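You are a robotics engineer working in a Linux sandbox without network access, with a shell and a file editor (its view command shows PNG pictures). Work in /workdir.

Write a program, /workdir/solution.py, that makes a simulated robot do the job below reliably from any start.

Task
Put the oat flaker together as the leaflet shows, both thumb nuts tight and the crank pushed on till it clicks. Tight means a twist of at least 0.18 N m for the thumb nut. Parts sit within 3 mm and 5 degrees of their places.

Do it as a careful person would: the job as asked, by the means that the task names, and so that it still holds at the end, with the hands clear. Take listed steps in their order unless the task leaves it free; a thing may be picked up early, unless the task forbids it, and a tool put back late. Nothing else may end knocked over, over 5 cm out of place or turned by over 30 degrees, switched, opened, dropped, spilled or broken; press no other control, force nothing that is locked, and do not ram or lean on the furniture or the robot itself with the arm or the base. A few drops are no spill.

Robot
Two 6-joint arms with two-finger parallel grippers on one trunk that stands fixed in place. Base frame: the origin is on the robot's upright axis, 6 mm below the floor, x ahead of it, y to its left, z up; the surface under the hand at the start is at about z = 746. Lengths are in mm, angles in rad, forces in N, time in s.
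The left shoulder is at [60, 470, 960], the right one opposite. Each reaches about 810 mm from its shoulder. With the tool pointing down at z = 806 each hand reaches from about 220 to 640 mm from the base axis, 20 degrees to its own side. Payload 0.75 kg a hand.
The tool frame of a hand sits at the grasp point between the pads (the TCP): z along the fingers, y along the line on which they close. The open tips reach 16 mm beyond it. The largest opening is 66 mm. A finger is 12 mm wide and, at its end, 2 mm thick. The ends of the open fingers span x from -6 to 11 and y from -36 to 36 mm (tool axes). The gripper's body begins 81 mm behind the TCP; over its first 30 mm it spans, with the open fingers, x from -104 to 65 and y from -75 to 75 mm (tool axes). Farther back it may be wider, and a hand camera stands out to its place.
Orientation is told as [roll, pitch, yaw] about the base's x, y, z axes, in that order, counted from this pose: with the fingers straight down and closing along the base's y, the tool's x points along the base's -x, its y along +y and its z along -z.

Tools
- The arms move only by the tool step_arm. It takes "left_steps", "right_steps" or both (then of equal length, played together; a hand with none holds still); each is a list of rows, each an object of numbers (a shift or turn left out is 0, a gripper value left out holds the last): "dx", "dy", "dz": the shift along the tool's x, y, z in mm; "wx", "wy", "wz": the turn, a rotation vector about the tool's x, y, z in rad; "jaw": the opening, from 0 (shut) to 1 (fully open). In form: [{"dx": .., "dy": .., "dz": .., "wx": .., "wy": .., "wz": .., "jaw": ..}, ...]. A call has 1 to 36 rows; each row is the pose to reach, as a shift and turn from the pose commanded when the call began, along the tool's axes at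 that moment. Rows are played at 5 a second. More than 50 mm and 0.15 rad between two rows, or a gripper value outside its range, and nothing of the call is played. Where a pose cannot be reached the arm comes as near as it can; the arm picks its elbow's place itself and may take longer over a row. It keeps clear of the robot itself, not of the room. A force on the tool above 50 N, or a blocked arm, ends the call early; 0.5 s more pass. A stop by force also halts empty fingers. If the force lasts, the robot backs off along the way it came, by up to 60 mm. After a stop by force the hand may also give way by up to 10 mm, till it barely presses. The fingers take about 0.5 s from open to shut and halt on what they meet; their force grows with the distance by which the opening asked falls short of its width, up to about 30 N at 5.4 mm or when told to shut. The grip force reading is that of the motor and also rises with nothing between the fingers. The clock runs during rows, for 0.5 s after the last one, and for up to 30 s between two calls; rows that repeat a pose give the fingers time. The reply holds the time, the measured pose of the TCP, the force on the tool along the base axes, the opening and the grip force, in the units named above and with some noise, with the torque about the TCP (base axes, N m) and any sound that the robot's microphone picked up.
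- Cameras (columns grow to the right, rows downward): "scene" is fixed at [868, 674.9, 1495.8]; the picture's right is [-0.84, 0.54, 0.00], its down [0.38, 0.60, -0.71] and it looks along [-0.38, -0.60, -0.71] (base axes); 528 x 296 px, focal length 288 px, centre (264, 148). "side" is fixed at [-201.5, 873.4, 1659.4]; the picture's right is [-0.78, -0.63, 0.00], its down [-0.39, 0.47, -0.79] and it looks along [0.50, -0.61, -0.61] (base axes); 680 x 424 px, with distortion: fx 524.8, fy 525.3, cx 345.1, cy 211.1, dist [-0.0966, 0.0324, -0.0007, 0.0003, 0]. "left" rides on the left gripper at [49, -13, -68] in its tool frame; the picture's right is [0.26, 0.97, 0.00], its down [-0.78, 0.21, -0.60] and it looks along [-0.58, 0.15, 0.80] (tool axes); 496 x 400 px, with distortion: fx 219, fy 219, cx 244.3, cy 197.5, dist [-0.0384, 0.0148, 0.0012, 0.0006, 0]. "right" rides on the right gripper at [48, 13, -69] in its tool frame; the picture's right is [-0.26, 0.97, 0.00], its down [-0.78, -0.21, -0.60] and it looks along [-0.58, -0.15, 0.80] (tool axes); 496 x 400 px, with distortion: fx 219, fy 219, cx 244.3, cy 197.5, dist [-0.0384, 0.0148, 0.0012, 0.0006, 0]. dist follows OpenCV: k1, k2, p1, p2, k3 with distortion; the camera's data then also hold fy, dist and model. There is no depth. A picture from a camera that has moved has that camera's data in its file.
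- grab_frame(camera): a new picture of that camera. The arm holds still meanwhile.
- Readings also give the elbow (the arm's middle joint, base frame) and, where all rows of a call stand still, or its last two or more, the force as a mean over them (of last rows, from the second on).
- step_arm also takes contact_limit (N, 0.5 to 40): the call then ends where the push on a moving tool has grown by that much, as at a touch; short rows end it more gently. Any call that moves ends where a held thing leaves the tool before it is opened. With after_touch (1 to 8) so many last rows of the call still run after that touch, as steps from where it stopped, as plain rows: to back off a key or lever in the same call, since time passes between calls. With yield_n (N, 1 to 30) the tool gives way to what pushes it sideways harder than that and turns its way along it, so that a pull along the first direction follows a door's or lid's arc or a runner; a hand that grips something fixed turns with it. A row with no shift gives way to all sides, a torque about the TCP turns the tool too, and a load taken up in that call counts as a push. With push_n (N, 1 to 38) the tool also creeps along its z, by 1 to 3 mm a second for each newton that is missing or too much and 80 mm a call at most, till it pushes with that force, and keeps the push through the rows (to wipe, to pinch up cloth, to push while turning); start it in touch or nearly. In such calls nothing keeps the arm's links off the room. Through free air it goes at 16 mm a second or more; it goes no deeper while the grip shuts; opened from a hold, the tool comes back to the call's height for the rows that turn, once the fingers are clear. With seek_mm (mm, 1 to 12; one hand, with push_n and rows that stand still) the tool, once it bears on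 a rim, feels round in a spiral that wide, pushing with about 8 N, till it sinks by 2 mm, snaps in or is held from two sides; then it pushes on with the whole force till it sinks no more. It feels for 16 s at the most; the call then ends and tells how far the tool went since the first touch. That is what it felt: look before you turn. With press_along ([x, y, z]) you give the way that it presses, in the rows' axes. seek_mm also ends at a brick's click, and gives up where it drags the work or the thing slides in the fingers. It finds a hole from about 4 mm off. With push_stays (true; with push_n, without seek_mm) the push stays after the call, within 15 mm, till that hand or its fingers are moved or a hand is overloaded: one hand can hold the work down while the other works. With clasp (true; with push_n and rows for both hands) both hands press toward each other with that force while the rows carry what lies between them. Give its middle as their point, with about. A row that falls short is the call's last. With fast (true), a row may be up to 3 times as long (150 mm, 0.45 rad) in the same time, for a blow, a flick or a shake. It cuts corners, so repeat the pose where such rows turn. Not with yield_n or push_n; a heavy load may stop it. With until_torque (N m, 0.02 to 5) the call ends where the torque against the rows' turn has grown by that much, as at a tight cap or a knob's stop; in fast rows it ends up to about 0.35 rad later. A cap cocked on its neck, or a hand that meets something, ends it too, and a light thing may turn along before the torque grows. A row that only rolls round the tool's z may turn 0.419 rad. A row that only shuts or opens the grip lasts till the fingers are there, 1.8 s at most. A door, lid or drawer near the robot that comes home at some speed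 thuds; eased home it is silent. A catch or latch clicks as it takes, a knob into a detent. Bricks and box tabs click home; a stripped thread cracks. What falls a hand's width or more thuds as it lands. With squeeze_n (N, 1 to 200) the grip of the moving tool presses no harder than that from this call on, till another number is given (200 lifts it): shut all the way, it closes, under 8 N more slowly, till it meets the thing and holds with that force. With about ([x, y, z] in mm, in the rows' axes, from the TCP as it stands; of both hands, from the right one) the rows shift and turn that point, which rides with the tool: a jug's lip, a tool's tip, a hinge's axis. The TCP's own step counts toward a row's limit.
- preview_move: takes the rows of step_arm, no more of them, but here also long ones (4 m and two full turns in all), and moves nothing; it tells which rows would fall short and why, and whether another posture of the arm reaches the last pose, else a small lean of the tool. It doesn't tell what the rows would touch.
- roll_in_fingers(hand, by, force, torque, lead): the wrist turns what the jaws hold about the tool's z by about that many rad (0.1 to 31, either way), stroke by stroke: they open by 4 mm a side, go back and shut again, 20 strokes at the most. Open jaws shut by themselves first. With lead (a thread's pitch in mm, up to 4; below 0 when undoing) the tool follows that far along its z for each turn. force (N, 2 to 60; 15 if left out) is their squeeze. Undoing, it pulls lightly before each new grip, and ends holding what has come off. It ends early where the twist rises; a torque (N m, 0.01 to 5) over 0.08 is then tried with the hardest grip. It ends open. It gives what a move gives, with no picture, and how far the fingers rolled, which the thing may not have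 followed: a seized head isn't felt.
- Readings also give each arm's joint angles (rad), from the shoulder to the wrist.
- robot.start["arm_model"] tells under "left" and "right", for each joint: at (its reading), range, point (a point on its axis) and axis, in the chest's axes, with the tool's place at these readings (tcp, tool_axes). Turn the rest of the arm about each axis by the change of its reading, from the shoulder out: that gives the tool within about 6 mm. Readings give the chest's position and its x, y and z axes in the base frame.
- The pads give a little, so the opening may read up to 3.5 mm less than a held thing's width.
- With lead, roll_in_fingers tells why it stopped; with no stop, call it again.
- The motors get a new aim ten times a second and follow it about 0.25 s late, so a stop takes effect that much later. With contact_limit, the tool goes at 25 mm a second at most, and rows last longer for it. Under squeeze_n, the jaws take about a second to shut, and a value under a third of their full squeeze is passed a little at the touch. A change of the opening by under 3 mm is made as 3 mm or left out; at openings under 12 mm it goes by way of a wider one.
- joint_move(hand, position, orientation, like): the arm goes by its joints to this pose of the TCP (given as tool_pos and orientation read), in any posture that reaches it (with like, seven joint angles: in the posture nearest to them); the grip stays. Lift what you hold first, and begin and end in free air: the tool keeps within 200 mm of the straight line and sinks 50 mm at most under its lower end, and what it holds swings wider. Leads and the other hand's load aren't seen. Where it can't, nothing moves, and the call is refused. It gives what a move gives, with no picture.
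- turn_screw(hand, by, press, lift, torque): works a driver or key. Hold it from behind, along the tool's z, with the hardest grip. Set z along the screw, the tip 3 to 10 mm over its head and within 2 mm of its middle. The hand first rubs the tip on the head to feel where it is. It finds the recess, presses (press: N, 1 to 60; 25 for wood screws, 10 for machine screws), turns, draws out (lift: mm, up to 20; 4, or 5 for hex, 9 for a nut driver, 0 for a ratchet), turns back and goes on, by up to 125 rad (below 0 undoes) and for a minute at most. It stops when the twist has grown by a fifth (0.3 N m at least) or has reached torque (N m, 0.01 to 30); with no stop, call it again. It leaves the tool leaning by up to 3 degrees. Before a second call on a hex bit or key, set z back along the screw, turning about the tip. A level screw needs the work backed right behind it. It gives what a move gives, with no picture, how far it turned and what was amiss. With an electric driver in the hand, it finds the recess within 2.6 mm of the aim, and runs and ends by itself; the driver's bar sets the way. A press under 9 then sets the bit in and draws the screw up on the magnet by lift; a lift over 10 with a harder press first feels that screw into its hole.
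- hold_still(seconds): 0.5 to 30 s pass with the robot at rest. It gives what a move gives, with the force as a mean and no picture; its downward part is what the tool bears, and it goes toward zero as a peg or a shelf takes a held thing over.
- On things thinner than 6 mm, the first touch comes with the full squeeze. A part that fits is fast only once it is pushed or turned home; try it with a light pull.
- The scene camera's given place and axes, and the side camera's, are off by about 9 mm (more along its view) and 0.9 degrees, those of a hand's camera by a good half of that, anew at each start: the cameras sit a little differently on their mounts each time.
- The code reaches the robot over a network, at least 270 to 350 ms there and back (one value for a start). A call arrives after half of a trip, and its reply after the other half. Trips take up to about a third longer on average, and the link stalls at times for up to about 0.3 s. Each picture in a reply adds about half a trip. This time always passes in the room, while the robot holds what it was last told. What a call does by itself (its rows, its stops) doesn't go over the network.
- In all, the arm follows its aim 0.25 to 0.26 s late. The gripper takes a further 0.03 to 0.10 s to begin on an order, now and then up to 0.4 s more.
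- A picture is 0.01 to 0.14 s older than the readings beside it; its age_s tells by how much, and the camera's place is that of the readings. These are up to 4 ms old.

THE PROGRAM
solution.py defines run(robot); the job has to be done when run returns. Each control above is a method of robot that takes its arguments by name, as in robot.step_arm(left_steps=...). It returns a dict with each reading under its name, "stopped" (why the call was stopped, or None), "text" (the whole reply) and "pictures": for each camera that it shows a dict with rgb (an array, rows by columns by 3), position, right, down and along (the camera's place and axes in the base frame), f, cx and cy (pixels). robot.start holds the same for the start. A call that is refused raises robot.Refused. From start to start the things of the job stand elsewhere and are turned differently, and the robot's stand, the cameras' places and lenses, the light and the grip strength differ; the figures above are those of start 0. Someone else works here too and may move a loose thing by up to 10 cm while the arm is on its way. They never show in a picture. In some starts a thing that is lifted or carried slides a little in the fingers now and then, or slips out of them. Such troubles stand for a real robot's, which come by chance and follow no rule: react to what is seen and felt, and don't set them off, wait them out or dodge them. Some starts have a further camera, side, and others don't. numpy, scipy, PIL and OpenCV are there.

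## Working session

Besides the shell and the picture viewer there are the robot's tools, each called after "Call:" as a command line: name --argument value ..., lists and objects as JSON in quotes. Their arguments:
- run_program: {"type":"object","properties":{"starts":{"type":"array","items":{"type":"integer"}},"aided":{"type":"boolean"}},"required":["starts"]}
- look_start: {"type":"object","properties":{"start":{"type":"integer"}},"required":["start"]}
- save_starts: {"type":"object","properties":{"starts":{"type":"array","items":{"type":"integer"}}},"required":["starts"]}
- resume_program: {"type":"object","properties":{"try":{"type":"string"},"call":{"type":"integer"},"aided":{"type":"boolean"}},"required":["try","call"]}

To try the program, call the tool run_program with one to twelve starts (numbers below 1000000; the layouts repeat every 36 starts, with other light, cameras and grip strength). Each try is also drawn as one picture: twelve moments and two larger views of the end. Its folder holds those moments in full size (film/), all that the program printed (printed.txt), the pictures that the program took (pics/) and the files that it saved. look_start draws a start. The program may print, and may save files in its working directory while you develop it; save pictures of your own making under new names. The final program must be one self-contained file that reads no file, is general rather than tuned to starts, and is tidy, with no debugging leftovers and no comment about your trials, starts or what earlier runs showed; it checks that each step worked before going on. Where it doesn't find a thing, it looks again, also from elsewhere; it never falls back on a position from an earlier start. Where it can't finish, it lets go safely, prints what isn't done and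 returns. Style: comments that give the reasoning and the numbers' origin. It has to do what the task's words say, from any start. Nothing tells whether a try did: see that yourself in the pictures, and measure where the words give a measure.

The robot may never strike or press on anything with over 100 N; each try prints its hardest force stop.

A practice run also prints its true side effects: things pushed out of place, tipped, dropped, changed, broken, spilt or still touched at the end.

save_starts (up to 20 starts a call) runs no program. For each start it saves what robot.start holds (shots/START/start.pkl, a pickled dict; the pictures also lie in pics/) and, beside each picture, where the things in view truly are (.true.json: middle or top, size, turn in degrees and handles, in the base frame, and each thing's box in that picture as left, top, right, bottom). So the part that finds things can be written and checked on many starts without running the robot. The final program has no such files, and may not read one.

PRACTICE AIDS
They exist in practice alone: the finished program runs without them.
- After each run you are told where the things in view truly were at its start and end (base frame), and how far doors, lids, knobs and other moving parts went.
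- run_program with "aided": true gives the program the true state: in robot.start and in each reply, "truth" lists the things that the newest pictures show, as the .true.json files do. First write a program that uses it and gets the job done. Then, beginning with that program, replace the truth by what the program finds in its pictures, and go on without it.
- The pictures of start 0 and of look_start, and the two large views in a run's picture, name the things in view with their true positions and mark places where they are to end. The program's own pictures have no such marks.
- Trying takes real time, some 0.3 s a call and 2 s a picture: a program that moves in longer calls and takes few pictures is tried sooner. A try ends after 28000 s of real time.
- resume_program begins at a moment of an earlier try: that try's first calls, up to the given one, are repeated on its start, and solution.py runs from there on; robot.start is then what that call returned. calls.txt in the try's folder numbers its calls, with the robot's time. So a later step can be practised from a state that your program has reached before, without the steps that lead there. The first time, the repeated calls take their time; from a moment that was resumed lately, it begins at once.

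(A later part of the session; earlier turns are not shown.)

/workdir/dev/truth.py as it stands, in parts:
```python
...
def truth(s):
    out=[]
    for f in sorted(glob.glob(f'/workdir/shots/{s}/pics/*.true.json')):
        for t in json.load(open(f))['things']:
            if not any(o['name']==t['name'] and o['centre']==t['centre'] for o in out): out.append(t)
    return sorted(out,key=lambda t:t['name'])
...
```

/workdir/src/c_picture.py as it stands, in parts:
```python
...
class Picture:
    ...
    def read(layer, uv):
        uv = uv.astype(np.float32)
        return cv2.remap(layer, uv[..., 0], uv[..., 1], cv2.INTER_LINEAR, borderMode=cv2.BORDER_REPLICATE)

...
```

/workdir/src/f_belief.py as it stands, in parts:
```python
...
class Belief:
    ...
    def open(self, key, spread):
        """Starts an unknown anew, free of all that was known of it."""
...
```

```bash
cd /workdir && cat src/f_belief.py src/g_search.py src/h_room.py
```

```text
# ---------------------------------------------------------------- what the robot knows

class Body:
    """A thing in the room.  T is its pose in the base frame or, while held, in that hand's tool frame."""

    def __init__(self, kind, T):
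        self.kind, self.T, self.hand, self.fitted = kind, T, None, False
        self.shape = SHAPES[kind]


class Belief:
    """A Kalman filter over the arms' errors, the kit's size and the poses of all things.

    The readings are off by up to 30 mm at the fingers, but nearly all of that is a fixed zero
    error of each joint, plus its give under load and the camera's seat on the hand.  What is
    left ("play") is about 1.5 mrad a joint and changes as the arm travels.
    """

    PLAY = .0015
    # what a match can't tell better, however long its edges: blur and the shape's own error
    FLOOR = np.diag(np.array([.12, .12, .3, .0015, .0015, .001, .002]) ** 2)

    def __init__(self):
        self.slots, self.x, self.P, self.bodies = {}, np.zeros(0), np.zeros((0, 0)), []
        self.q = {hand: np.zeros(6) for hand in HANDS}
        self.jaws = dict.fromkeys(HANDS, 66.0)
        for hand in HANDS:
            self.open(("zero", hand), [.025, .025, .025, .04, .03, .04])
            self.open(("give", hand), [0, .001, .002, .004, .004, 0])
            self.open(("play", hand), [self.PLAY] * 6)
            self.open(("seat", hand), [4, 4, 4, .009, .009, .009])
        self.open("size", [.03])
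        self.x[self.slots["size"]] = .96
        self.first = self.P.copy()

    def open(self, key, spread):
        """Starts an unknown anew, free of all that was known of it."""
        if key not in self.slots:
            n = len(self.x)
            self.slots[key] = slice(n, n + len(spread))
            self.x, self.P = np.pad(self.x, (0, len(spread))), np.pad(self.P, (0, len(spread)))
        s = self.slots[key]
        self.P[s], self.P[:, s] = 0, 0
        self.P[s, s] = np.diag(np.square(spread))

    def add(self, body, spread):
        if body not in self.bodies:
            self.bodies.append(body)
        self.open(body, spread)
        return body

    def loosen(self, key, spread):
        s = self.slots[key]
        self.P[s, s] += np.diag(np.square(spread))

    def __getitem__(self, key):
        return self.x[self.slots[key]]

    @property
    def size(self):
        return self["size"][0]

    def held(self, hand):
        return next((body for body in self.bodies if body.hand == hand), None)

    def moved(self, hand, q):
        """Takes new joint readings; the play is forgotten over about half a radian of travel."""
        keep, s = math.exp(-np.linalg.norm(q - self.q[hand]) / .5), self.slots["play", hand]
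        self.x[s] *= keep
        self.P[s] *= keep
        self.P[:, s] *= keep
        self.loosen(("play", hand), [self.PLAY * math.sqrt(1 - keep * keep)] * 6)
        self.q[hand] = q

    def torques(self, hand, q):
        return weight_torques(hand, q, MASS[self.held(hand).kind] if self.held(hand) else 0)

    def error(self, hand, q):
        """The true joint angles less the read ones."""
        return self["zero", hand] + self["play", hand] + self["give", hand] * self.torques(hand, q)

    def rows(self, *terms):
        H = np.zeros((len(terms[0][1]), len(self.x)))
        for key, block in terms:
            H[:, self.slots[key]] += block
        return H

    def tool(self, hand):
        return tool_at(hand, self.q[hand] + self.error(hand, self.q[hand]))

    def camera(self, hand):
        return self.tool(hand) @ nudge(MOUNT[hand], self["seat", hand])

    def where(self, body):
        return self.tool(body.hand) @ body.T if body.hand else body.T

    def tool_rows(self, hand):
        """How the tool's pose changes with the unknowns."""
        q = self.q[hand]
        J = jacobian(hand, q + self.error(hand, q))
        return self.rows((("zero", hand), J), (("play", hand), J), (("give", hand), J * self.torques(hand, q)))

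    def riding_rows(self, hand, point, key=None):
        """The same for a point that rides on the tool and has an unknown nudge of its own there."""
        T = self.tool(hand)
        H = lever(point - T[:3, 3]) @ self.tool_rows(hand)
        return H if key is None else H + self.rows((key, both(T[:3, :3])))

    def body_rows(self, body):
        if body.hand:
            return self.riding_rows(body.hand, self.where(body)[:3, 3], body)
        return self.rows((body, np.eye(6)))

    def sight(self, hand, T, rows, sized=True):
        """A pose as that hand's camera has it, and how it and the size change with the unknowns."""
        C = self.camera(hand)
        H = rows - lever(T[:3, 3] - C[:3, 3]) @ self.riding_rows(hand, C[:3, 3], ("seat", hand))
        return inv(C) @ T, np.r_[both(C[:3, :3].T) @ H, self.rows(("size", np.eye(1) * sized))]

    def learn(self, H, info, pull):
        """Takes in a measurement of H x, given as inverse covariance and gradient at the present mean."""
        PH = self.P @ H.T
        gain = PH @ np.linalg.inv(np.eye(len(H)) + info @ H @ PH)
        self.x += gain @ pull
        self.P -= gain @ info @ PH.T
        self.P = (self.P + self.P.T) / 2
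        for body in self.bodies:
            body.T = nudge(body.T, self[body])
            self.x[self.slots[body]] = 0

    def accept(self, match, M, H, size):
        """Takes in a match of something that was expected at M with that size."""
        damp = np.linalg.inv(np.eye(7) + match.info @ self.FLOOR)
        miss = np.r_[gap(match.T, M), match.size - size]
        self.learn(H, damp @ match.info, damp @ (match.info @ miss + match.pull))

    def hand_over(self, body, hand, spread):
        """Lets a body ride on that hand, or with None stand in the room, with some new doubt."""
        T, H = self.where(body), self.body_rows(body)
        if hand:
            tool = self.tool(hand)
            T, H = inv(tool) @ T, both(tool[:3, :3].T) @ (H - self.riding_rows(hand, T[:3, 3]))
        F = np.eye(len(self.x))
        F[self.slots[body]] = H
        body.T, body.hand, self.P = T, hand, F @ self.P @ F.T
        self.loosen(body, spread)

    def covers(self, hand, but=None):
        """All that may hide something from that hand's camera, in the camera's frame."""
        back = inv(self.camera(hand))
        found = [(b.shape, back @ self.where(b), self.size, 1.0) for b in self.bodies if b is not but]
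        for other in HANDS:
            T = back @ self.tool(other)
            found += [(FINGER, T @ finger_pose(sign, self.jaws[other]), 1, .6 if other == hand else 2.5)
                      for sign in (1, -1)]
            if other != hand:
                found.append((PALM, T, 1, 4))
        return found

    def match(self, hand, pic, body, extra=None, tries=4):
        """Looks for a body near where it is expected; `extra` is further doubt about its pose."""
        M, H = self.sight(hand, self.where(body), self.body_rows(body))
        P = H @ self.P @ H.T + self.FLOOR
        if extra is not None:
            R = both(self.camera(hand)[:3, :3].T)
            P[:6, :6] += R @ np.diag(np.square(extra)) @ R.T
        return Match(pic, body.shape, M, self.size, P, self.covers(hand, body), tries)

    def take(self, hand, body, match):
        self.accept(match, *self.sight(hand, self.where(body), self.body_rows(body)), self.size)


# ---------------------------------------------------------------- finding things anywhere

# A part's colour, the least share of its outline's inside that shows it, and the turn after
# which the part looks the same (0: round).
LOOKS = {"base": ("warm", .6, 2 * math.pi), "side": ("warm", .6, math.pi), "plate": ("warm", .6, math.pi),
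         "block": ("pale", .5, math.pi), "clamp": ("dark", .5, math.pi), "nut": ("warm", .4, 0),
         "cup": ("blue", .1, 0), "brush": ("warm", .2, 0), "lid": ("warm", .6, 0), "hopper": ("grey", .2, 0),
         "long roller": ("grey", .4, 2 * math.pi), "short roller": ("grey", .4, math.pi),
         "crank": ("warm", .2, 2 * math.pi), "left tray": ("green", .3, math.pi), "right tray": ("green", .3, math.pi)}


def colours(pic):
    """How well each pixel fits each colour, from 0 to 1; the table's grey sets the white balance."""
    logs = np.log(cv2.GaussianBlur(pic.rgb, (0, 0), 1) + 8)
    red, blue, light = logs[..., 0] - logs[..., 1], logs[..., 2] - logs[..., 1], logs.mean(2)
    table = (np.abs(red) < .25) & (np.abs(blue) < .25) & (light > np.percentile(light, 55))
    if table.sum() > 500:
        red, blue = red - np.median(red[table]), blue - np.median(blue[table])
        light = light - np.median(light[table])

    def over(value, limit, width=.1):
        return np.clip((value - limit) / width + .5, 0, 1).astype(np.float32)

    found = {"warm": over(red - blue, .36, .15) * over(red, .0), "blue": over(blue - red, .4, .2) * over(blue, .08),
             "green": over(-red - blue, .2, .1) * over(-red, .09)}
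    grey = np.clip(1 - sum(found.values()), 0, 1)
    return dict(found, grey=grey, pale=grey * over(light, -.8, .4), dark=grey * over(-light, .6, .4))


def filling(shape, count):
    """Points spread through a shape's solids."""
    points = np.random.default_rng(0).uniform(shape.hull.min(0), shape.hull.max(0), (60 * count, 3))
    return points[shape.distance(points) < -.5][:count]


class Survey:
    """Looks all over one picture for things of a kind that rest on the table or a tray."""

    def __init__(self, belief, hand, pic):
        self.belief, self.hand, self.pic = belief, hand, pic
        self.colour = colours(pic)

    def unexplained(self, but):
        """1 where neither the hands nor a known thing is in the picture."""
        pic, belief = self.pic, self.belief
        grid = np.mgrid[2:pic.h:5, 2:pic.w:5]
        far = pic.rays(np.c_[grid[1].ravel(), grid[0].ravel()]) * 900
        free = np.ones(len(far), bool)
        for shape, T, size, margin in belief.covers(self.hand, but):
            if shape not in (SHAPES["left tray"], SHAPES["right tray"]):
                back = inv(T)
                free &= ~shape.hides(back[:3, 3] / size, carry(back, far) / size, margin - 1)
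        return cv2.resize(free.reshape(grid[0].shape).astype(np.float32), (pic.w, pic.h))

    def lookup(self, layer, points, *first):
        uv = np.rint(self.pic.project(points)).astype(int)
        inside = self.pic.inside(uv, 1) & (points[..., 2] > 20)
        return layer[(*first, uv[..., 1] * inside, uv[..., 0] * inside)] * inside

    def guesses(self, kind, rest, spots, yaws, but=None):
        """Rough poses, best first: `rest` turned by one of the yaws and set on one of the spots."""
        shape, size, (colour, least, _) = SHAPES[kind], self.belief.size, LOOKS[kind]
        back = inv(self.belief.camera(self.hand))
        paint = self.colour[colour] * self.unexplained(but)
        fill, found = filling(shape, 24) * size, []
        # a first sieve: some of the colour has to show about the spot
        middles = carry(back, spots + carry(rest, shape.middle * size)[2] * Z)
        width = int(np.clip(shape.radius * self.pic.f[0] / np.median(np.linalg.norm(middles, axis=1)), 5, 99))
        spots = spots[self.lookup(cv2.blur(paint, (width, width)), middles) > least / 4]
        # which edges show changes little within a tile
        tiles = np.unique(spots[:, :2] // max(90, shape.radius), axis=0, return_inverse=True)[1].ravel()
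        for tile, yaw in itertools.product(np.unique(tiles), yaws):
            here = spots[tiles == tile]
            T = back @ level(here.mean(0), yaw) @ rest
            eye = inv(T)[:3, 3] / size
            p, run, weight, _ = shape.seen_from(eye)
            total = np.cumsum(weight * np.linalg.norm(np.cross(run, unit(p - eye)), axis=1))
            pick = np.searchsorted(total, (np.arange(48) + .5) / 48 * total[-1])
            pick = pick[~shape.hides(eye, p[pick])]
            q = carry(T, p[pick] * size)
            tangent = self.pic.project(q + run[pick] @ T[:3, :3].T) - self.pic.project(q)
            bins = np.round(np.arctan2(tangent[:, 0], -tangent[:, 1]) / math.pi * Picture.BINS).astype(int)
            shifts = ((here - here.mean(0)) @ back[:3, :3].T)[:, None].astype(np.float32)
            edges = self.lookup(self.pic.nearness(6 if shape.radius > 60 else 4), shifts + q.astype(np.float32),
                                bins % Picture.BINS).mean(1)
            inside = self.lookup(paint, shifts + carry(T, fill).astype(np.float32)).mean(1)
            score = edges + .4 * np.minimum(inside / min(1, 1.7 * least), 1)
            found += [(score[i], level(here[i], yaw) @ rest) for i in np.argsort(-score)[:6]]
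        best = []
        for score, T in sorted(found, key=lambda f: -f[0]):
            corners = carry(T, shape.hull[::4])
            if score > .4 and all(np.abs(corners - carry(U, shape.hull[::4])).max() > 6 + shape.radius / 6
                                  for U in best):
                best.append(T)
                yield T

    def painted(self, kind, match, but=None):
        """The share of a match's inside that has the part's colour, of what nothing hides."""
        points = carry(match.T, filling(SHAPES[kind], 80) * match.size)
        points = points[self.pic.inside(self.pic.project(points))]
        for shape, T, size, margin in self.belief.covers(self.hand, but):
            if len(points):
                points = points[~shape.hides(inv(T)[:3, 3] / size, carry(inv(T), points) / size, margin - 1)]
        return self.lookup(self.colour[LOOKS[kind][0]], points).mean() if len(points) > 4 else 0.0

    def find(self, kind, rest, spots, yaws, spread, but=None, tries=5):
        """The best matches, each as (merit, pose in the room, match)."""
        belief, found = self.belief, []
        C = belief.camera(self.hand)
        P = np.diag(np.r_[np.square(spread), belief.P[belief.slots["size"], belief.slots["size"]][0]])
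        P[:6, :6] = both(C[:3, :3].T) @ P[:6, :6] @ both(C[:3, :3])
        covers = belief.covers(self.hand, but)
        for T in itertools.islice(self.guesses(kind, rest, spots, yaws, but), tries):
            match = Match(self.pic, SHAPES[kind], inv(C) @ T, belief.size, P, covers, 2)
            if match.share > .3:
                match.paint = self.painted(kind, match, but)
                found.append((match.share * min(1, match.seen / .8), C @ match.T, match))
        return sorted(found, key=lambda f: -f[0])


def spots_about(centre, half, step):
    grid = np.mgrid[-half[0]:half[0] + 1:step, -half[1]:half[1] + 1:step].reshape(2, -1).T
    return carry(centre, np.c_[grid, np.zeros(len(grid))])


# ---------------------------------------------------------------- keeping clear

# Seen from the flaker's base, which stands square to the table: the table top, the wall some
# 590 mm to the right, and the leaflet, whose foot is 150 to 200 mm behind and which leans back.
FURNITURE = (Shape().box((-900, 900), (-900, 1200), (-200, -BASE_HIGH))
             .box((-900, 900), (-900, -555), (-200, 900))
             .solid([(x, y, z) for y in (-230, 310) for x, z in ((140, -18), (250, 270), (500, 270), (500, -18))])
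             .done(500))
# The robot's own deck, which overhangs the table when the robot stands close.
DECK = Shape().box((-200, 192), (-610, 610), (785, 835)).done(500)
LIMB = 38.0  # the radius of forearm and elbow


def apart(a, poses, size, b, T, other_size, cap):
    """How far shape a, in each of the poses, stays from shape b at T; at most `cap`."""
    result = np.full(len(poses), float(cap))
    near = (np.linalg.norm(carry(poses, a.middle[None] * size)[:, 0] - carry(T, b.middle * other_size), axis=1)
            < a.radius * size + b.radius * other_size + cap)
    if near.any():
        within = inv(T) @ poses[near]
        result[near] = b.nearest(carry(within, a.bones * size) / other_size, cap)
        if b not in (FURNITURE, DECK):
            result[near] = np.minimum(result[near], a.nearest(carry(inv(within), b.bones * other_size) / size, cap))
    return result


def forearm(hand, tools):
    """Points from the wrist to the elbow, for each tool pose."""
    q = joints_for(hand, tools)
    out = UPPER_ARM[0] * np.cos(q[:, 1]) + UPPER_ARM[2] * np.sin(q[:, 1])
    up = UPPER_ARM[2] * np.cos(q[:, 1]) - UPPER_ARM[0] * np.sin(q[:, 1])
    elbow = SHOULDER[hand] + np.c_[out * np.cos(q[:, 0]), out * np.sin(q[:, 0]), up]
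    wrist = tools[:, :3, 3] - HAND * tools[:, :3, 2]
    return wrist[:, None] + np.linspace(0, 1, 9)[:, None] * (elbow - wrist)[:, None]


def strain(hand, tools):
    """How awkward each tool pose is for that arm: 0 is easy, and infinity out of the question."""
    q = joints_for(hand, tools)
    room = np.minimum(q - LOWEST, HIGHEST - q)
    # At 0.2 rad the elbow is straight and at 0 the wrist is; near there small moves take large turns.
    # An upper arm that leans back puts the elbow out toward the wall.
    least = np.stack([q[..., 2] - .46, q[..., 4] - .17, room[..., 3:].min(-1) - .1, q[..., 1] + .4], -1)
    cost = (np.clip(1 - least / [.45, .35, .3, .3], 0, None) ** 2 * [2, 1.5, 1, 1]).sum(-1) + .1 * q[..., 3] ** 2
    return np.where((least > 0).all(-1), cost, np.inf)


class Room:
    """Tells how much room a hand and its load have."""

    def __init__(self, belief):
        self.belief = belief
        self.base = None
        self.unseen = True  # until the trays are surveyed, all below the rods' tips counts as taken

    def hand_shapes(self, opening):
        return [(FINGER, finger_pose(sign, opening), 1) for sign in (1, -1)] + [(PALM, np.eye(4), 1)]

    def things(self, but=()):
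        """Each thing that stands in the room, as shape, pose and size."""
        belief = self.belief
        found = [(b.shape, b.T, belief.size) for b in belief.bodies if b not in but and not b.hand]
        if self.base:
            T = self.base.T
            found.append((FURNITURE, shifted(T, BASE_HIGH * (1 - belief.size) * Z), 1))
        return found + [(DECK, np.eye(4), 1)]

    def clearance(self, hand, tools, opening, load=None, but=(), cap=20):
        """The least gap for each tool pose; `load` is a shape with its pose in the tool frame."""
        belief, tools = self.belief, np.reshape(tools, (-1, 4, 4))
        other = HANDS[1 - HANDS.index(hand)]
        there = belief.tool(other)
        movers = self.hand_shapes(opening) + ([(*load, belief.size)] if load else [])
        things = self.things(but)
        # the other hand's place is less sure than that of the things, and it sways
        neighbours = [(shape, there @ T, size) for shape, T, size in self.hand_shapes(belief.jaws[other])]
        least = np.full(len(tools), float(cap))
        for shape, T, size in movers:
            for thing in things:
                least = np.minimum(least, apart(shape, tools @ T, size, *thing, cap))
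            for thing in neighbours:
                least = np.minimum(least, apart(shape, tools @ T, size, *thing, cap + 15) - 15)
        own, others = forearm(hand, tools), forearm(other, there[None])[0]
        palms = carry(tools, PALM.bones[::5])
        for a, b, thick in ((own, others, 2 * LIMB), (palms, others, LIMB), (own, carry(there, PALM.bones[::5]), LIMB)):
            least = np.minimum(least, np.linalg.norm(a[:, :, None] - b, axis=-1).min((1, 2)) - thick - 20)
        for shape, T, size in things:
            least = np.minimum(least, shape.nearest(carry(inv(T), own) / size, LIMB + cap) - LIMB)
        if self.unseen and self.base:
            lowest = np.minimum(palms[..., 2].min(1), carry(tools, [(0, 36, 16), (0, -36, 16)])[..., 2].min(1))
            least = np.minimum(least, lowest - self.base.T[2, 3] - ROD_TOP - 10)
        return np.nan_to_num(least, nan=-99)

    def free(self, shape, T, but=(), cap=20):
        """The gap about a part at T, lifted a little off what it stands on."""
        return min(apart(shape, shifted(T, 3 * Z)[None], self.belief.size, *thing, cap)[0]
                   for thing in self.things(but) if thing[0] is not FURNITURE)
```

```bash
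cd /workdir && cat src/i_arm.py src/j_scout.py src/z_run.py
```

```text
# ---------------------------------------------------------------- moving and looking

class Arm:
    """One arm with its camera.  It is told true poses and works out what to command.

    Rows count from the commanded pose, so that is tracked in `aim`, as joint angles.  A joint
    rests off its aim by its sag under weight, and trails it by its friction, which grows with
    the load; both are made up for, and what is left is learnt for each way of turning.
    """

    SAG = np.array([0, 2.85, 3.3, 8, 5, 0]) / 1000  # rad for each N m
    DRAG = np.array([4.2, 3, 1.5, 3.5, 2, 8]) / 1000
    DRAG_PER_TORQUE = np.array([0, 1.5, 2.2, 5, 5, 0]) / 1000
    TRUST = np.array([.5, .6, .5, .2, .2, .15])  # the wrist's joints stop at random within 4 mrad

    def __init__(self, robot, belief, room, hand):
        self.robot, self.belief, self.room, self.hand = robot, belief, room, hand
        self.aim, self.sure, self.learnt = None, False, np.zeros((2, 6))
        self.opening = 66.0  # as asked for; the belief has it as read

    @property
    def tool(self):
        return self.belief.tool(self.hand)

    @property
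    def load(self):
        return self.belief.held(self.hand)

    @property
    def width(self):
        return self.belief.jaws[self.hand]

    @property
    def joints(self):
        q = self.belief.q[self.hand]
        return q + self.belief.error(self.hand, q)

    def note(self, reply):
        for hand, sign in zip(HANDS, (-1, 1)):
            angles = np.array(reply[hand + "_joint angles"])
            self.belief.moved(hand, np.delete(angles, 2) * [sign, 1, 1, sign, 1, sign])
            self.belief.jaws[hand] = reply[hand + "_gripper_width"]
        return reply

    def jump(self, q):
        """Goes to these joint readings with a joint move, after which the commanded pose is known exactly."""
        T, sign = tool_at(self.hand, q), -1 if self.hand == "left" else 1
        reply = self.robot.joint_move(
            hand=self.hand, position=T[:3, 3].tolist(), like=np.insert(q * [sign, 1, 1, sign, 1, sign], 2, 0).tolist(),
            orientation=Rotation.from_matrix(T[:3, :3] @ FINGERS_DOWN).as_euler("xyz").tolist())
        self.aim, self.sure = q.copy(), True
        self.note(reply)

    def aims_for(self, path):
        """The aims that take the joints along a path of true angles, and the way each turns last."""
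        hand, before, aims = self.hand, self.belief.q[self.hand], []
        for i, true in enumerate(path):
            q = true - self.belief.error(hand, true)
            torque = self.belief.torques(hand, true)
            drag = self.DRAG + self.DRAG_PER_TORQUE * np.abs(torque)
            low, high = -self.SAG * torque - drag + self.learnt[0], -self.SAG * torque + drag + self.learnt[1]
            if i == 0:
                way = np.clip(2 * (self.aim - before - low) / np.maximum(high - low, .002) - 1, -1, 1)
            way = np.clip(way + (q - before) / .0015, -1, 1)
            aims.append(q + low + (high - low) * (way + 1) / 2)
            before = q
        return aims, way

    def send(self, aims, **options):
        """Plays aims as rows; steps that are too long for a row are split."""
        poses, before = [], self.aim
        for aim in aims:
            step = gap(tool_at(self.hand, aim), tool_at(self.hand, before))
            parts = max(1, math.ceil(np.linalg.norm(step[:3]) / 47), math.ceil(np.linalg.norm(step[3:]) / .14))
            poses += [before + (aim - before) * (i + 1) / parts for i in range(parts)]
            before = aim
        for first in range(0, len(poses), 36):
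            back = inv(tool_at(self.hand, self.aim))
            steps = [gap(back @ tool_at(self.hand, q), np.eye(4)) for q in poses[first:first + 36]]
            rows = [dict(zip(("dx", "dy", "dz", "wx", "wy", "wz"), s.tolist()), jaw=self.opening / 66) for s in steps]
            reply = self.note(self.robot.step_arm(**{self.hand + "_steps": rows}, **options))
            self.aim = poses[first:first + 36][-1]
            if reply["stopped"] or "out of reach" in reply["text"]:
                self.aim, self.sure = self.belief.q[self.hand].copy(), False
                raise Trouble(f"the {self.hand} arm stopped: {reply['stopped'] or 'out of reach'}")
        return reply

    def follow(self, path, speed, free=True, rest=0):
        """Goes along true joint angles at about `speed` mm a row, easing in and out."""
        path = np.array([self.joints] + list(path))
        tools = [tool_at(self.hand, q) for q in path]
        steps = np.array([gap(b, a) for a, b in zip(tools, tools[1:])])
        rows = np.maximum.reduce([np.linalg.norm(steps[:, :3], axis=1) / speed,
                                  np.linalg.norm(steps[:, 3:], axis=1) / min(.13, speed / 150),
                                  np.abs(np.diff(path, axis=0)).max(1) / .2]) + 1e-6
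        along = np.r_[0, np.cumsum(rows)]
        count = math.ceil(along[-1] + min(2, along[-1]))
        pace = np.minimum(np.minimum(np.arange(count) + 1, count - np.arange(count)) / 3, 1)
        marks = np.cumsum(pace) / pace.sum() * along[-1]
        aims, way = self.aims_for(np.stack([np.interp(marks, along, column) for column in path.T], 1))
        self.send(aims + aims[-1:] * rest)
        if free and self.sure:
            miss = np.clip(path[-1] - self.joints, -.008, .008) * self.TRUST
            self.learnt = np.clip(self.learnt + miss * np.array([way < -.9, way > .9]), -.02, .02)

    def line(self, A, B):
        """Joint angles along a straight way, or None where the arm can't follow it."""
        d = gap(B, A)
        count = 2 + int(np.linalg.norm(d[:3]) / 12 + np.linalg.norm(d[3:]) / .08)
        path = joints_for(self.hand, [nudge(A, d * t) for t in np.linspace(0, 1, count)])
        fine = (path > LOWEST + [0, 0, .33, .03, 0, .03]).all() and (path < HIGHEST - .03).all()
        return path if fine and np.abs(np.diff(path, axis=0)).max() < .5 else None

    def slide(self, T, speed=12, free=True, rest=0):
        """Goes straight to a true pose."""
        path = self.line(self.tool, T)
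        if path is None:
            raise Trouble(f"the {self.hand} arm can't go straight there")
        self.follow(path[1:], speed, free, rest)

    def raised(self, T, height):
        """T higher up, drawn in toward the shoulder if the arm would be too near its full length."""
        T = shifted(T, height * Z)
        wrist = T[:3, 3] - HAND * T[:3, 2] - SHOULDER[self.hand]
        level_reach = math.sqrt(max(598 ** 2 - wrist[2] ** 2, 1))
        return shifted(T, -unit(wrist * [1, 1, 0]) * max(0, np.hypot(*wrist[:2]) - level_reach))

    def gaps(self, path, cap=20):
        load = self.load and (self.load.shape, self.load.T)
        opening = self.width if load else max(self.width, self.opening)
        return self.room.clearance(self.hand, [tool_at(self.hand, q) for q in path], opening, load, cap=cap)

    def route(self, T):
        """The lowest way up, across and down to T that keeps 20 mm clear, or else the clearest."""
        start, best = self.tool, (-np.inf, None)
        ends = np.minimum(self.gaps([self.joints, joints_for(self.hand, T)]), 20)
        for lift in (0, 30, 60, 100, 150, 200, 260):
            top = max(start[2, 3], T[2, 3]) + lift if lift > 30 else -np.inf
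            up, down = (self.line(E, self.raised(E, max(lift, top - E[2, 3]) if lift < 150 else top - E[2, 3] - 60))
                        for E in (start, T))
            if up is None or down is None:
                continue
            count = 2 + int(np.abs((up[-1] - down[-1]) * [650, 600, 500, 200, 220, 120]).sum() / 25)
            path = np.r_[up[1:], np.linspace(up[-1], down[-1], count)[1:-1], down[::-1]]
            # near its ends the way need be no clearer than the ends are
            places = np.array([tool_at(self.hand, q)[:3, 3] for q in path])
            wanted = np.minimum.reduce([np.full(len(path), 20.0)] + [
                end - 1 + .15 * np.linalg.norm(places - E[:3, 3], axis=1) for end, E in zip(ends, (start, T))])
            spare = (self.gaps(path) - wanted).min()
            if spare >= 0:
                return path
            if spare > best[0]:
                best = spare, path
        if best[0] < -10:
            raise Trouble(f"the {self.hand} arm finds no clear way")
        return best[1]

    def travel(self, T):
        path = self.route(T)
        self.follow(path, 28 if self.load else 42, rest=1)
        if not self.sure and self.gaps([self.joints], 30)[0] >= 30:
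            self.jump(self.aim)

    def grip(self, opening, **options):
        """Sets the opening and waits for the fingers."""
        self.opening = float(np.clip(opening, 0, 66))
        self.send([self.aim] * 3, **options)

    def look(self):
        pic = Picture(self.robot.grab_frame(camera=self.hand)["pictures"][self.hand])
        # the picture's own pose is the finest reading of the joints
        q = joints_for(self.hand, pic.told @ inv(MOUNT[self.hand]))
        if np.abs(q - self.belief.q[self.hand]).max() < .02:
            self.belief.moved(self.hand, q)
        return pic

    def facing(self, point, R, distance, above=25 * DEG):
        """The tool pose with axes R whose camera has the point `above` its axis, clear of the fingers."""
        ray = MOUNT[self.hand][:3, :3] @ [0, -math.sin(above), math.cos(above)]
        return pose(point - R @ (MOUNT[self.hand][:3, 3] + distance * ray), R)

    def heading(self, point):
        return math.atan2(*(point - SHOULDER[self.hand])[1::-1])

    def view(self, point, distance, turn=0.0, tilt=None, roll=0.0):
        """Goes where the camera sees the point, as nearly as may be from the side and distance asked."""
        options = []
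        for swing, lean, far in itertools.product((0, -.3, .3, -.6, .6, -1, 1), np.arange(-20, 71, 15) * DEG,
                                                  (1, 1.15, 1.35, 1.6, 2, 2.5)):
            T = self.facing(point, leaning(self.heading(point) + turn + swing, lean, roll), distance * far)
            options.append((abs(swing) + 1.5 * abs(lean - (tilt or 0)) + 3 * (far - 1), T))
        costs = np.array([c for c, _ in options]) + .5 * strain(self.hand, [T for _, T in options])
        for i in np.argsort(costs)[:80]:
            if np.isfinite(costs[i]) and self.gaps([joints_for(self.hand, options[i][1])], 25)[0] >= 25:
                try:
                    return self.travel(options[i][1])
                except Trouble:
                    if not self.sure:
                        raise
        raise Trouble(f"the {self.hand} camera finds no place to look from")

    def rest_pose(self):
        return pose(SHOULDER[self.hand] * [0, .8, 0] + [340, 0, 1070], leaning(0, 0))

    def park(self):
        if np.linalg.norm(gap(self.tool, self.rest_pose())[:3]) > 30:
            self.travel(self.rest_pose())


# ---------------------------------------------------------------- seeing the work

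KIT = {"left tray": {"side": 2, "plate": 1, "cup": 1, "brush": 1, "clamp": 2, "block": 2, "nut": 2},
       "right tray": {"lid": 1, "hopper": 1, "long roller": 1, "short roller": 1, "crank": 1}}
# How a loose part rests: rollers lie 21 mm up in cradles, the crank lies on its hub and handle.
RESTS = {"long roller": [pose(21 * Z)], "short roller": [pose(21 * Z)], "crank": [pose(10.8 * Z, rot(-math.pi / 2 * Y))]}


class Scout:
    """Finds the base, the trays and the parts, and keeps the belief about them fresh."""

    def __init__(self, belief, room, arms):
        self.belief, self.room, self.arms = belief, room, arms
        self.trays, self.seated = {}, dict.fromkeys(HANDS, 0)

    @property
    def base(self):
        return self.room.base

    @property
    def table(self):
        return self.base.T[2, 3] - BASE_HIGH * self.belief.size

    def on_base(self, point):
        return carry(self.base.T, np.multiply(point, self.belief.size))

    def of_kind(self, kind):
        return [body for body in self.belief.bodies if body.kind == kind]

    def check_seat(self, arm, pic):
        """The open fingers in the picture tell how the camera sits on the hand."""
        belief, hand = self.belief, arm.hand
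        if self.seated[hand] < 3 and arm.width > 65.5:
            M, H = belief.sight(hand, arm.tool, belief.tool_rows(hand), sized=False)
            match = Match(pic, open_fingers(), M, 1.0, H @ belief.P @ H.T + belief.FLOOR / 4, tries=8)
            if match.share > .6 and match.surprise < 5:
                belief.accept(match, M, H, 1.0)
                self.seated[hand] += 1

    def refresh(self, arm, pic, body, least=.45, extra=None):
        """Takes in a body if the picture shows it about where it is expected; gives the match or None."""
        match = self.belief.match(arm.hand, pic, body, extra)
        if match.share < least or match.length < 45 or match.surprise > 5.5:
            return None
        if extra is not None:
            self.belief.loosen(body, extra)
        self.belief.take(arm.hand, body, match)
        return match

    def glance(self, arm):
        """A picture, with the camera's place checked against the base."""
        pic = arm.look()
        self.check_seat(arm, pic)
        self.refresh(arm, pic, self.base)
        return pic

    def find_base(self):
        arm, belief = self.arms["right"], self.belief
        for x, y in ((380, -80), (420, -10), (330, -190), (300, -60), (450, -150)):
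            arm.travel(pose((x, y, 1070), leaning(.3, 20 * DEG)))
            pic = arm.look()
            self.check_seat(arm, pic)
            # the table is at about 746, give or take the robot's stand and the uncorrected arm
            spots = spots_about(pose((490, -60, 760)), (200, 240), 8)
            found = Survey(belief, "right", pic).find("base", np.eye(4), spots, np.arange(-24, 25, 6) * DEG,
                                                      (12, 12, 20, .05, .05, .06), tries=6)
            if found and found[0][0] > .45 and found[0][2].paint > .6:
                T, match = found[0][1:]
                self.room.base = belief.add(Body("base", level(T[:3, 3], yaw_of(T))), (40, 40, 30, .0005, .0005, .15))
                belief.take("right", self.base, match)
                return
        raise Trouble("the base is not to be seen")

    def calibrate(self, arm):
        """Views of the base from several sides tell the joints' zero errors apart from the base's place."""
        inward, good = 1 if arm.hand == "right" else -1, 0
        for turn, tilt, roll in ((0, 25, 0), (.7, 5, 0), (-.8, 35, 0), (-.2, 55, 1.3), (.3, 45, -1), (-.4, 15, .5),
                                 (0, 40, 0), (.5, 25, 0)):
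            arm.view(self.on_base((0, 0, 40)), 215, turn * inward, tilt * DEG, roll * inward)
            pic = arm.look()
            self.check_seat(arm, pic)
            match = self.belief.match(arm.hand, pic, self.base, tries=4 if good > 1 else 12)
            if match.share > .52 and match.seen > .5:
                self.belief.take(arm.hand, self.base, match)
                good += 1
            if good >= 5:
                return
        if good < 3:
            raise Trouble(f"the {arm.hand} camera can't make out the base")

    def floor_under(self, points):
        """The height of the tray's floor or the table under each point."""
        height = np.full(len(points), self.table)
        for tray in self.trays.values():
            inside = (np.abs(carry(inv(tray.T), points)[:, :2]) < np.array([165, 140]) * self.belief.size).all(1)
            height[inside] += TRAY_FLOOR * self.belief.size
        return height

    def find_tray(self, arm):
        """Each tray stands beside the base on its arm's side, within some 8 degrees of square."""
        belief, kind, side = self.belief, arm.hand + " tray", 1 if arm.hand == "left" else -1
        for ahead, out, turn in ((-30, 300, 0), (-100, 250, .5), (30, 350, -.5), (-30, 300, .9)):
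            centre = self.on_base((ahead, side * out, -BASE_HIGH))
            arm.view(centre, 400, yaw_of(self.base.T) - arm.heading(centre) + turn, 5 * DEG)
            pic = self.glance(arm)
            spots = spots_about(level(self.on_base((-30, side * 310, -BASE_HIGH)), yaw_of(self.base.T)), (90, 90), 7)
            found = Survey(belief, arm.hand, pic).find(kind, np.eye(4), spots, yaw_of(self.base.T)
                                                       + np.arange(-15, 16, 3) * DEG, (8, 8, 4, .012, .012, .03))
            if found and found[0][2].share > .45 and found[0][2].seen > .35:
                T = found[0][1]
                self.trays[kind] = belief.add(Body(kind, level((*T[:2, 3], self.table), yaw_of(T))),
                                              (3, 3, 1, .002, .002, .015))
                return pic
        raise Trouble(f"the {kind} is not to be seen")

    def scan(self, arm, pic, wanted, centre, half):
        """Searches a picture for parts, `wanted` giving how many of each kind there are in all."""
        belief, survey = self.belief, Survey(self.belief, arm.hand, pic)
        spots = spots_about(centre, half, 4)
        spots[:, 2] = self.floor_under(spots)
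        local = carry(inv(self.base.T), spots)
        spots = spots[(local[:, 0] > -240) & (FURNITURE.distance(local * [1, 1, 0]) > -60)
                      & (self.base.shape.distance(local * [1, 1, 0] - 5 * Z) > 0)]
        for kind, count in wanted.items():
            _, least, period = LOOKS[kind]
            step = min(15 * DEG, 8 / SHAPES[kind].radius)
            lean = .15 if kind in ("nut", "cup", "brush") else .05
            for rest in RESTS.get(kind, [np.eye(4)]):
                rest = pose(rest[:3, 3] * belief.size, rest[:3, :3])
                while len(self.of_kind(kind)) < count:
                    found = survey.find(kind, rest, spots, np.arange(0, period or step, step),
                                        (4, 4, 3, lean, lean, .12 if period else 1e-4))
                    found = [f for f in found if f[0] > .5 and f[2].paint > least and f[2].surprise < 5
                             and self.room.free(SHAPES[kind], f[1], self.trays.values()) > -4]
                    if not found:
                        break
                    body = belief.add(Body(kind, found[0][1]), (6, 6, 3, lean, lean, .15))
                    belief.take(arm.hand, body, found[0][2])

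    def missing(self, wanted):
        return [kind for kind, count in wanted.items() if len(self.of_kind(kind)) < count]

    def survey(self, arm):
        """Looks over a tray and the table about it till all its parts are found."""
        self.find_tray(arm)
        tray, wanted = self.trays[arm.hand + " tray"], KIT[arm.hand + " tray"]
        side = 1 if arm.hand == "left" else -1
        for i, (ahead, out, turn) in enumerate(((-90, 0, 0), (50, -20, 0), (0, 150, .5), (0, -130, -.5), (130, 80, .4),
                                                (-170, 80, -.4), (130, -90, -.6), (-150, -120, .5), (0, 0, 1))):
            if i >= 2 and not self.missing(wanted):
                return
            centre = carry(tray.T, (ahead, side * out, 0))
            arm.view(centre, 270, yaw_of(tray.T) - arm.heading(centre) + side * turn, -5 * DEG)
            pic = self.glance(arm)
            for body in self.belief.bodies:
                if body.kind in wanted or body is tray:
                    self.refresh(arm, pic, body)
            self.scan(arm, pic, wanted, tray.T, (260, 260))
        if self.missing(wanted):
            print("Not found so far:", ", ".join(self.missing(wanted)))


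class Job:
    def __init__(self, robot):
        self.belief = Belief()
        self.room = Room(self.belief)
        self.arms = {hand: Arm(robot, self.belief, self.room, hand) for hand in HANDS}
        self.scout = Scout(self.belief, self.room, self.arms)
        self.arms["left"].note(robot.start)

    def prepare(self):
        for arm in self.arms.values():
            arm.jump(joints_for(arm.hand, arm.rest_pose()))
        self.scout.find_base()
        for hand in ("right", "left"):
            self.scout.calibrate(self.arms[hand])
            self.scout.survey(self.arms[hand])
            self.arms[hand].park()
        self.room.unseen = False


def run(robot):
    Job(robot).prepare()
```

```bash
cd /workdir && cat dev/hooks.py dev/mk.sh dev/core.py dev/truth.py dev/mont.py dev/v.py; ls runs shots | head -80
```

```text
# ======== development hooks (not part of the final program)
import pickle as _pk, time as _tm, traceback as _tb, sys as _sys, io as _io, os as _os
np.set_printoptions(precision=2,suppress=True,linewidth=200)
_NS=globals(); _S=dict(n=0,pics=0,t=0,job=None,log=None,shots=[],cpu=_tm.process_time())
def LOG(*a):
    if _S['log'] is None: _S['log']=open('log.txt','w')
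    _S['log'].write('%4d %6.1f '%(_S['n'],_S['t'])+' '.join(('%.2f'%x if isinstance(x,float) else str(x)) for x in a)+'\n'); _S['log'].flush()
class _P(_pk.Pickler):
    def persistent_id(s,o):
        if isinstance(o,type) and _NS.get(o.__name__) is o: return ('c',o.__name__)
        if isinstance(o,Shape):
            for k,v in SHAPES.items():
                if v is o: return ('s',k)
        if isinstance(o,_Spy) or type(o).__name__ in('Robot','Fake'): return ('r',0)
class _U(_pk.Unpickler):
    def persistent_load(s,p): return _NS[p[1]] if p[0]=='c' else SHAPES[p[1]] if p[0]=='s' else _S.get('robot')
def _dumps(o): f=_io.BytesIO(); _P(f).dump(o); return f.getvalue()
def _loads(b): return _U(_io.BytesIO(b)).load()
class _Spy:
    def __init__(s,r): s._r=r; s.start=r.start; s.Refused=r.Refused
    def __getattr__(s,name):
        def call(**k):
            try: r=getattr(s._r,name)(**k)
            except s.Refused as e: LOG('REFUSED',name,e); raise
            finally: _S['n']+=1
            _S['t']=r.get('time_s',_S['t']); _S['last']=r if name!='grab_frame' else _S.get('last')
            if name=='grab_frame': _S['raw']=r['pictures'][k['camera']]; _S['truth']=r.get('truth')
            odd=[l for l in r.get('text','').split('\n') if l and not l.startswith(('time_s','left_','right_','chest','stops so far','left joints allow','right joints allow'))]
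            if odd and name!='grab_frame': LOG('TEXT',name,' | '.join(odd))
            return r
        return call
def _wrap(cls,name,before=None,after=None):
    f=getattr(cls,name)
    def g(*a,**k):
        if before: before(*a,**k)
        r=f(*a,**k)
        if after: after(r,*a,**k)
        return r
    setattr(cls,name,g)
def _looked(pic,arm):
    pic.n=_S['pics']; _S['pics']+=1; LOG('PIC',pic.n,arm.hand)
    _os.makedirs('shots',exist_ok=True); _pk.dump(dict(raw=_S['raw'],hand=arm.hand,job=_dumps(_S['job']),n=_S['n']),open('shots/%03d.pkl'%pic.n,'wb'))
_wrap(Arm,'look',after=_looked)
def _matched(m,B,h,pic,body,*a,**k):
    if m.share>0:
        C=B.camera(h); d=gap(C@m.T,B.where(body))
        LOG('  match',body.kind+('*' if body.hand else ''),'share %.2f len %d seen %.2f sur %.1f'%(m.share,m.length,m.seen,m.surprise),d[:3],d[3:]/DEG)
_wrap(Belief,'match',after=_matched)
_wrap(Survey,'find',after=lambda r,s,kind,*a,**k: r and LOG('  find',kind,' ; '.join('%.2f s%.2f p%.2f u%.1f %s'%(f[0],f[2].share,f[2].paint,f[2].surprise,np.round(f[1][:3,3]).astype(int)) for f in r[:3])))
def _followed(r,arm,path,speed,*a,**k):
    d=gap(arm.tool,tool_at(arm.hand,path[-1])); LOG('  move',arm.hand,'v%d'%speed,'to',np.round(arm.tool[:3,3],1),'err',np.round(d[:3],1),np.round(d[3:]/DEG,1),'w %.1f'%arm.width,'F',_S['last'][arm.hand+'_ft_force'])
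_wrap(Arm,'follow',after=_followed)
def _report(job):
    B=job.belief; LOG('size',B.size)
    for h in HANDS: LOG(h,'zero',B['zero',h]*1e3,'give',B['give',h]*1e3,'seat',B['seat',h]*[1,1,1,1e3,1e3,1e3],'learnt',np.round(job.arms[h].learnt.ravel()*1e3))
    for b in B.bodies: T=B.where(b); LOG('BODY',b.kind,np.round(carry(T,b.shape.middle*B.size),1),'yaw %.0f tilt %.1f'%(yaw_of(T)/DEG,math.acos(min(1,T[2,2]))/DEG),'fitted' if b.fitted else '')
def _check(name): _os.makedirs('cp',exist_ok=True); _pk.dump(dict(job=_dumps(_S['job']),n=_S['n']),open('cp/%04d.pkl'%_S['n'],'wb')); LOG('CHECKPOINT',name,'cpu %.0f'%(_tm.process_time()-_S['cpu']))
_wrap(Job,'__init__',before=lambda job,robot: _S.update(job=job))
_wrap(Job,'prepare',after=lambda r,job: (_report(job),_check('prepared')))
_run=run
def run(robot):
    _S['robot']=spy=_Spy(robot)
    try:
        if 'RESUME' in _NS:
            cp=_pk.load(open(RESUME,'rb')); _S['n']=cp['n']; _S['job']=job=_loads(cp['job']); _S['last']=robot.start; resumed(job)
        else: _run(spy)
    except Exception: LOG(_tb.format_exc()); print(_tb.format_exc()[-700:])
    finally:
        if _S['job']: _report(_S['job']); _check('end')
#!/bin/bash
# usage: mk.sh [extra.py ...]  -> solution.py with dev hooks
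cd /workdir; cat src/*.py dev/hooks.py "$@" > solution.py; python -m py_compile solution.py
import glob,sys
import os; os.environ["OMP_NUM_THREADS"]=os.environ["OPENBLAS_NUM_THREADS"]="1"
sys.path.insert(0,'/workdir/dev')
for f in sorted(glob.glob('/workdir/src/*.py')): exec(compile(open(f).read(),f,'exec'))
from data import pics,lab
from mont import mont
import json,pickle,time
SC=np.array(json.load(open('/workdir/dev/scales.json')))*.9627
np.set_printoptions(precision=2,suppress=True,linewidth=180)
def draw(pic,lines,s=2,crop=None,gain=1.3,text=''):
    im=cv2.resize(np.clip(pic.rgb*gain,0,255).astype(np.uint8),None,fx=s,fy=s,interpolation=cv2.INTER_CUBIC)
    for l in lines:
        if l is None or not l.length: continue
        f=getattr(l,'found',np.ones(len(l.uv))*-1)
        for uv,k in zip(l.uv,f):
            u,v=np.round((uv+.5)*s-.5).astype(int); r=0 if s<3 else 1
            cv2.circle(im,(u,v),r,(0,255,255) if k<0 else (0,255,0) if k>.35 else (255,0,0),-1)
    if crop is not None:
        x0,y0,w,h=crop; x0=int(np.clip(x0,0,pic.w-w)); y0=int(np.clip(y0,0,pic.h-h)); im=im[y0*s:(y0+h)*s,x0*s:(x0+w)*s].copy()
    cv2.putText(im,text,(3,16),0,.55,(255,255,0),1)
    return im
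def cov(*s): return np.diag(np.array(s,float)**2)
import json,glob,sys
def truth(s):
    out=[]
    for f in sorted(glob.glob(f'/workdir/shots/{s}/pics/*.true.json')):
        for t in json.load(open(f))['things']:
            if not any(o['name']==t['name'] and o['centre']==t['centre'] for o in out): out.append(t)
    return sorted(out,key=lambda t:t['name'])
if __name__=='__main__':
    for s in sys.argv[1:]:
        print('start',s)
        for t in truth(s): print('  ',t['name'].ljust(14),t['centre'],t['size'],t['yaw'],t['tilt'],t['foot_top_z'],{k:v for k,v in t.items() if k not in('name','centre','size','yaw','tilt','foot_top_z','box')} or '')
import sys
from PIL import Image, ImageDraw
def mont(files,out,cols=2,scale=1.0,rot=0,crop=None):
    ims=[]
    for f in files:
        im=Image.open(f).convert('RGB') if isinstance(f,str) else Image.fromarray(f)
        if crop: im=im.crop(crop)
        if rot: im=im.rotate(rot,expand=True)
        if scale!=1: im=im.resize((int(im.width*scale),int(im.height*scale)),Image.BICUBIC)
        if isinstance(f,str): ImageDraw.Draw(im).text((3,3),f.split('/')[-1],fill=(255,255,0))
        ims.append(im)
    w=max(i.width for i in ims);h=max(i.height for i in ims)
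    M=Image.new('RGB',(w*cols,h*((len(ims)+cols-1)//cols)))
    for i,im in enumerate(ims): M.paste(im,((i%cols)*w,(i//cols)*h))
    M.save(out)
if __name__=='__main__':
    import argparse
    a=argparse.ArgumentParser();a.add_argument('f',nargs='+');a.add_argument('-o',default='/workdir/dev/m.png');a.add_argument('-c',type=int,default=2);a.add_argument('-s',type=float,default=1);a.add_argument('-r',type=int,default=0);a.add_argument('--crop',default=None)
    a=a.parse_args(); mont(a.f,a.o,a.c,a.s,a.r,tuple(map(int,a.crop.split(','))) if a.crop else None)
import sys; sys.path.insert(0,'/workdir/dev')
from data import *; from mont import mont
run=sys.argv[1]; L=pics(run); idx=[int(i) for i in sys.argv[2].split(',')]
s=float(sys.argv[3]) if len(sys.argv)>3 else 1; cols=int(sys.argv[4]) if len(sys.argv)>4 else 3
crop=tuple(map(int,sys.argv[5].split(','))) if len(sys.argv)>5 else None
mont([lab(L,i,crop,s) for i in idx],'/workdir/dev/m.png',cols)
runs:
002_start1
004_start0
005_start0
006_start0
006_start1
007_start18
007_start8
008_start18
009_start18

shots:
0
1
10
11
12
13
14
15
16
17
18
19
2
20
21
22
23
24
25
26
27
28
29
3
30
31
32
33
34
35
36
37
4
5
6
7
72
73
8
9
```

```bash
cd /workdir && dev/mk.sh && python dev/truth.py 0 && cat > dev/cmp.py <<'EOF'
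"""cmp.py RUN...: the last BODY report against the truth at the start"""
import sys,re,glob,json,numpy as np
sys.path.insert(0,'/workdir/dev')
from truth import truth
def bodies(run,which=0):
    L=open(run+'/log.txt').read().split('\n'); blocks=[];cur=None
    for l in L:
        if ' size ' in l: cur=[]; blocks.append(cur)
        m=re.search(r'BODY (.*?) \[(.*?)\] yaw (\S+) tilt (\S+)',l)
        if m: cur.append((m[1],np.array(m[2].split(),float),float(m[3]),float(m[4])))
    return blocks[which]
for run in sys.argv[1:]:
    s=int(run.rstrip('/').split('start')[-1]); T=truth(s if s<38 else s%36); B=bodies(run)
    out=[]
    for t in T:
        c=np.array(t['centre']); d=[np.linalg.norm((b[1]-c)[:2])+.3*abs((b[1]-c)[2]) for b in B]; i=int(np.argmin(d))
        out.append('%s:%s %s'%(t['name'],B[i][0],np.round(B[i][1]-c).astype(int)) if d[i]<25 else '%s:MISSING'%t['name'])
    print(run,len(B),'; '.join(out))
EOF
```

```text
start 0
   bearing block  [622.0, 467.0, 756.0] [17.0, 69.0, 19.0] 112.0 0 [746.0, 765.0] 
   bearing block  [625.0, 205.0, 760.0] [17.0, 69.0, 19.0] -81.0 0 [751.0, 770.0] 
   bearing clamp  [402.0, 349.0, 759.0] [17.0, 69.0, 15.0] -142.0 0 [751.0, 766.0] 
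   bearing clamp  [487.0, 240.0, 759.0] [17.0, 69.0, 15.0] 84.0 0 [751.0, 766.0] 
   crank          [484.0, -432.0, 761.0] [90.0, 21.0, 63.0] -2.0 90 [751.0, 772.0] 
   flake cup      [479.0, 360.0, 776.0] [53.0, 52.0, 50.0] -81.0 0 [751.0, 801.0] 
   flaker brush   [486.0, 296.0, 806.0] [18.0, 18.0, 110.0] -81.0 0 [751.0, 861.0] 
   flaker side    [587.0, 387.0, 806.0] [17.0, 105.0, 109.0] -81.0 0 [751.0, 860.0] 
   flaker side    [596.0, 330.0, 806.0] [17.0, 105.0, 109.0] -81.0 0 [751.0, 860.0] 
   hopper         [659.0, -281.0, 792.0] [92.0, 90.0, 82.0] -92.0 0 [751.0, 833.0] 
   hopper lid     [633.0, -408.0, 769.0] [95.0, 95.0, 36.0] 147.0 0 [751.0, 787.0] 
   long roller    [530.0, -312.0, 772.0] [32.0, 32.0, 152.0] 178.0 90 [753.0, 791.0] 
   short roller   [459.0, -298.0, 772.0] [32.0, 32.0, 129.0] 178.0 90 [753.0, 791.0] 
   thumb nut      [354.0, 437.0, 755.0] [25.0, 25.0, 17.0] 75.0 0 [746.0, 763.0] 
   thumb nut      [450.0, 458.0, 755.0] [25.0, 25.0, 17.0] 7.0 0 [746.0, 763.0] 
   top plate      [415.0, 216.0, 758.0] [143.0, 51.0, 13.0] -81.0 0 [751.0, 764.0] 
```

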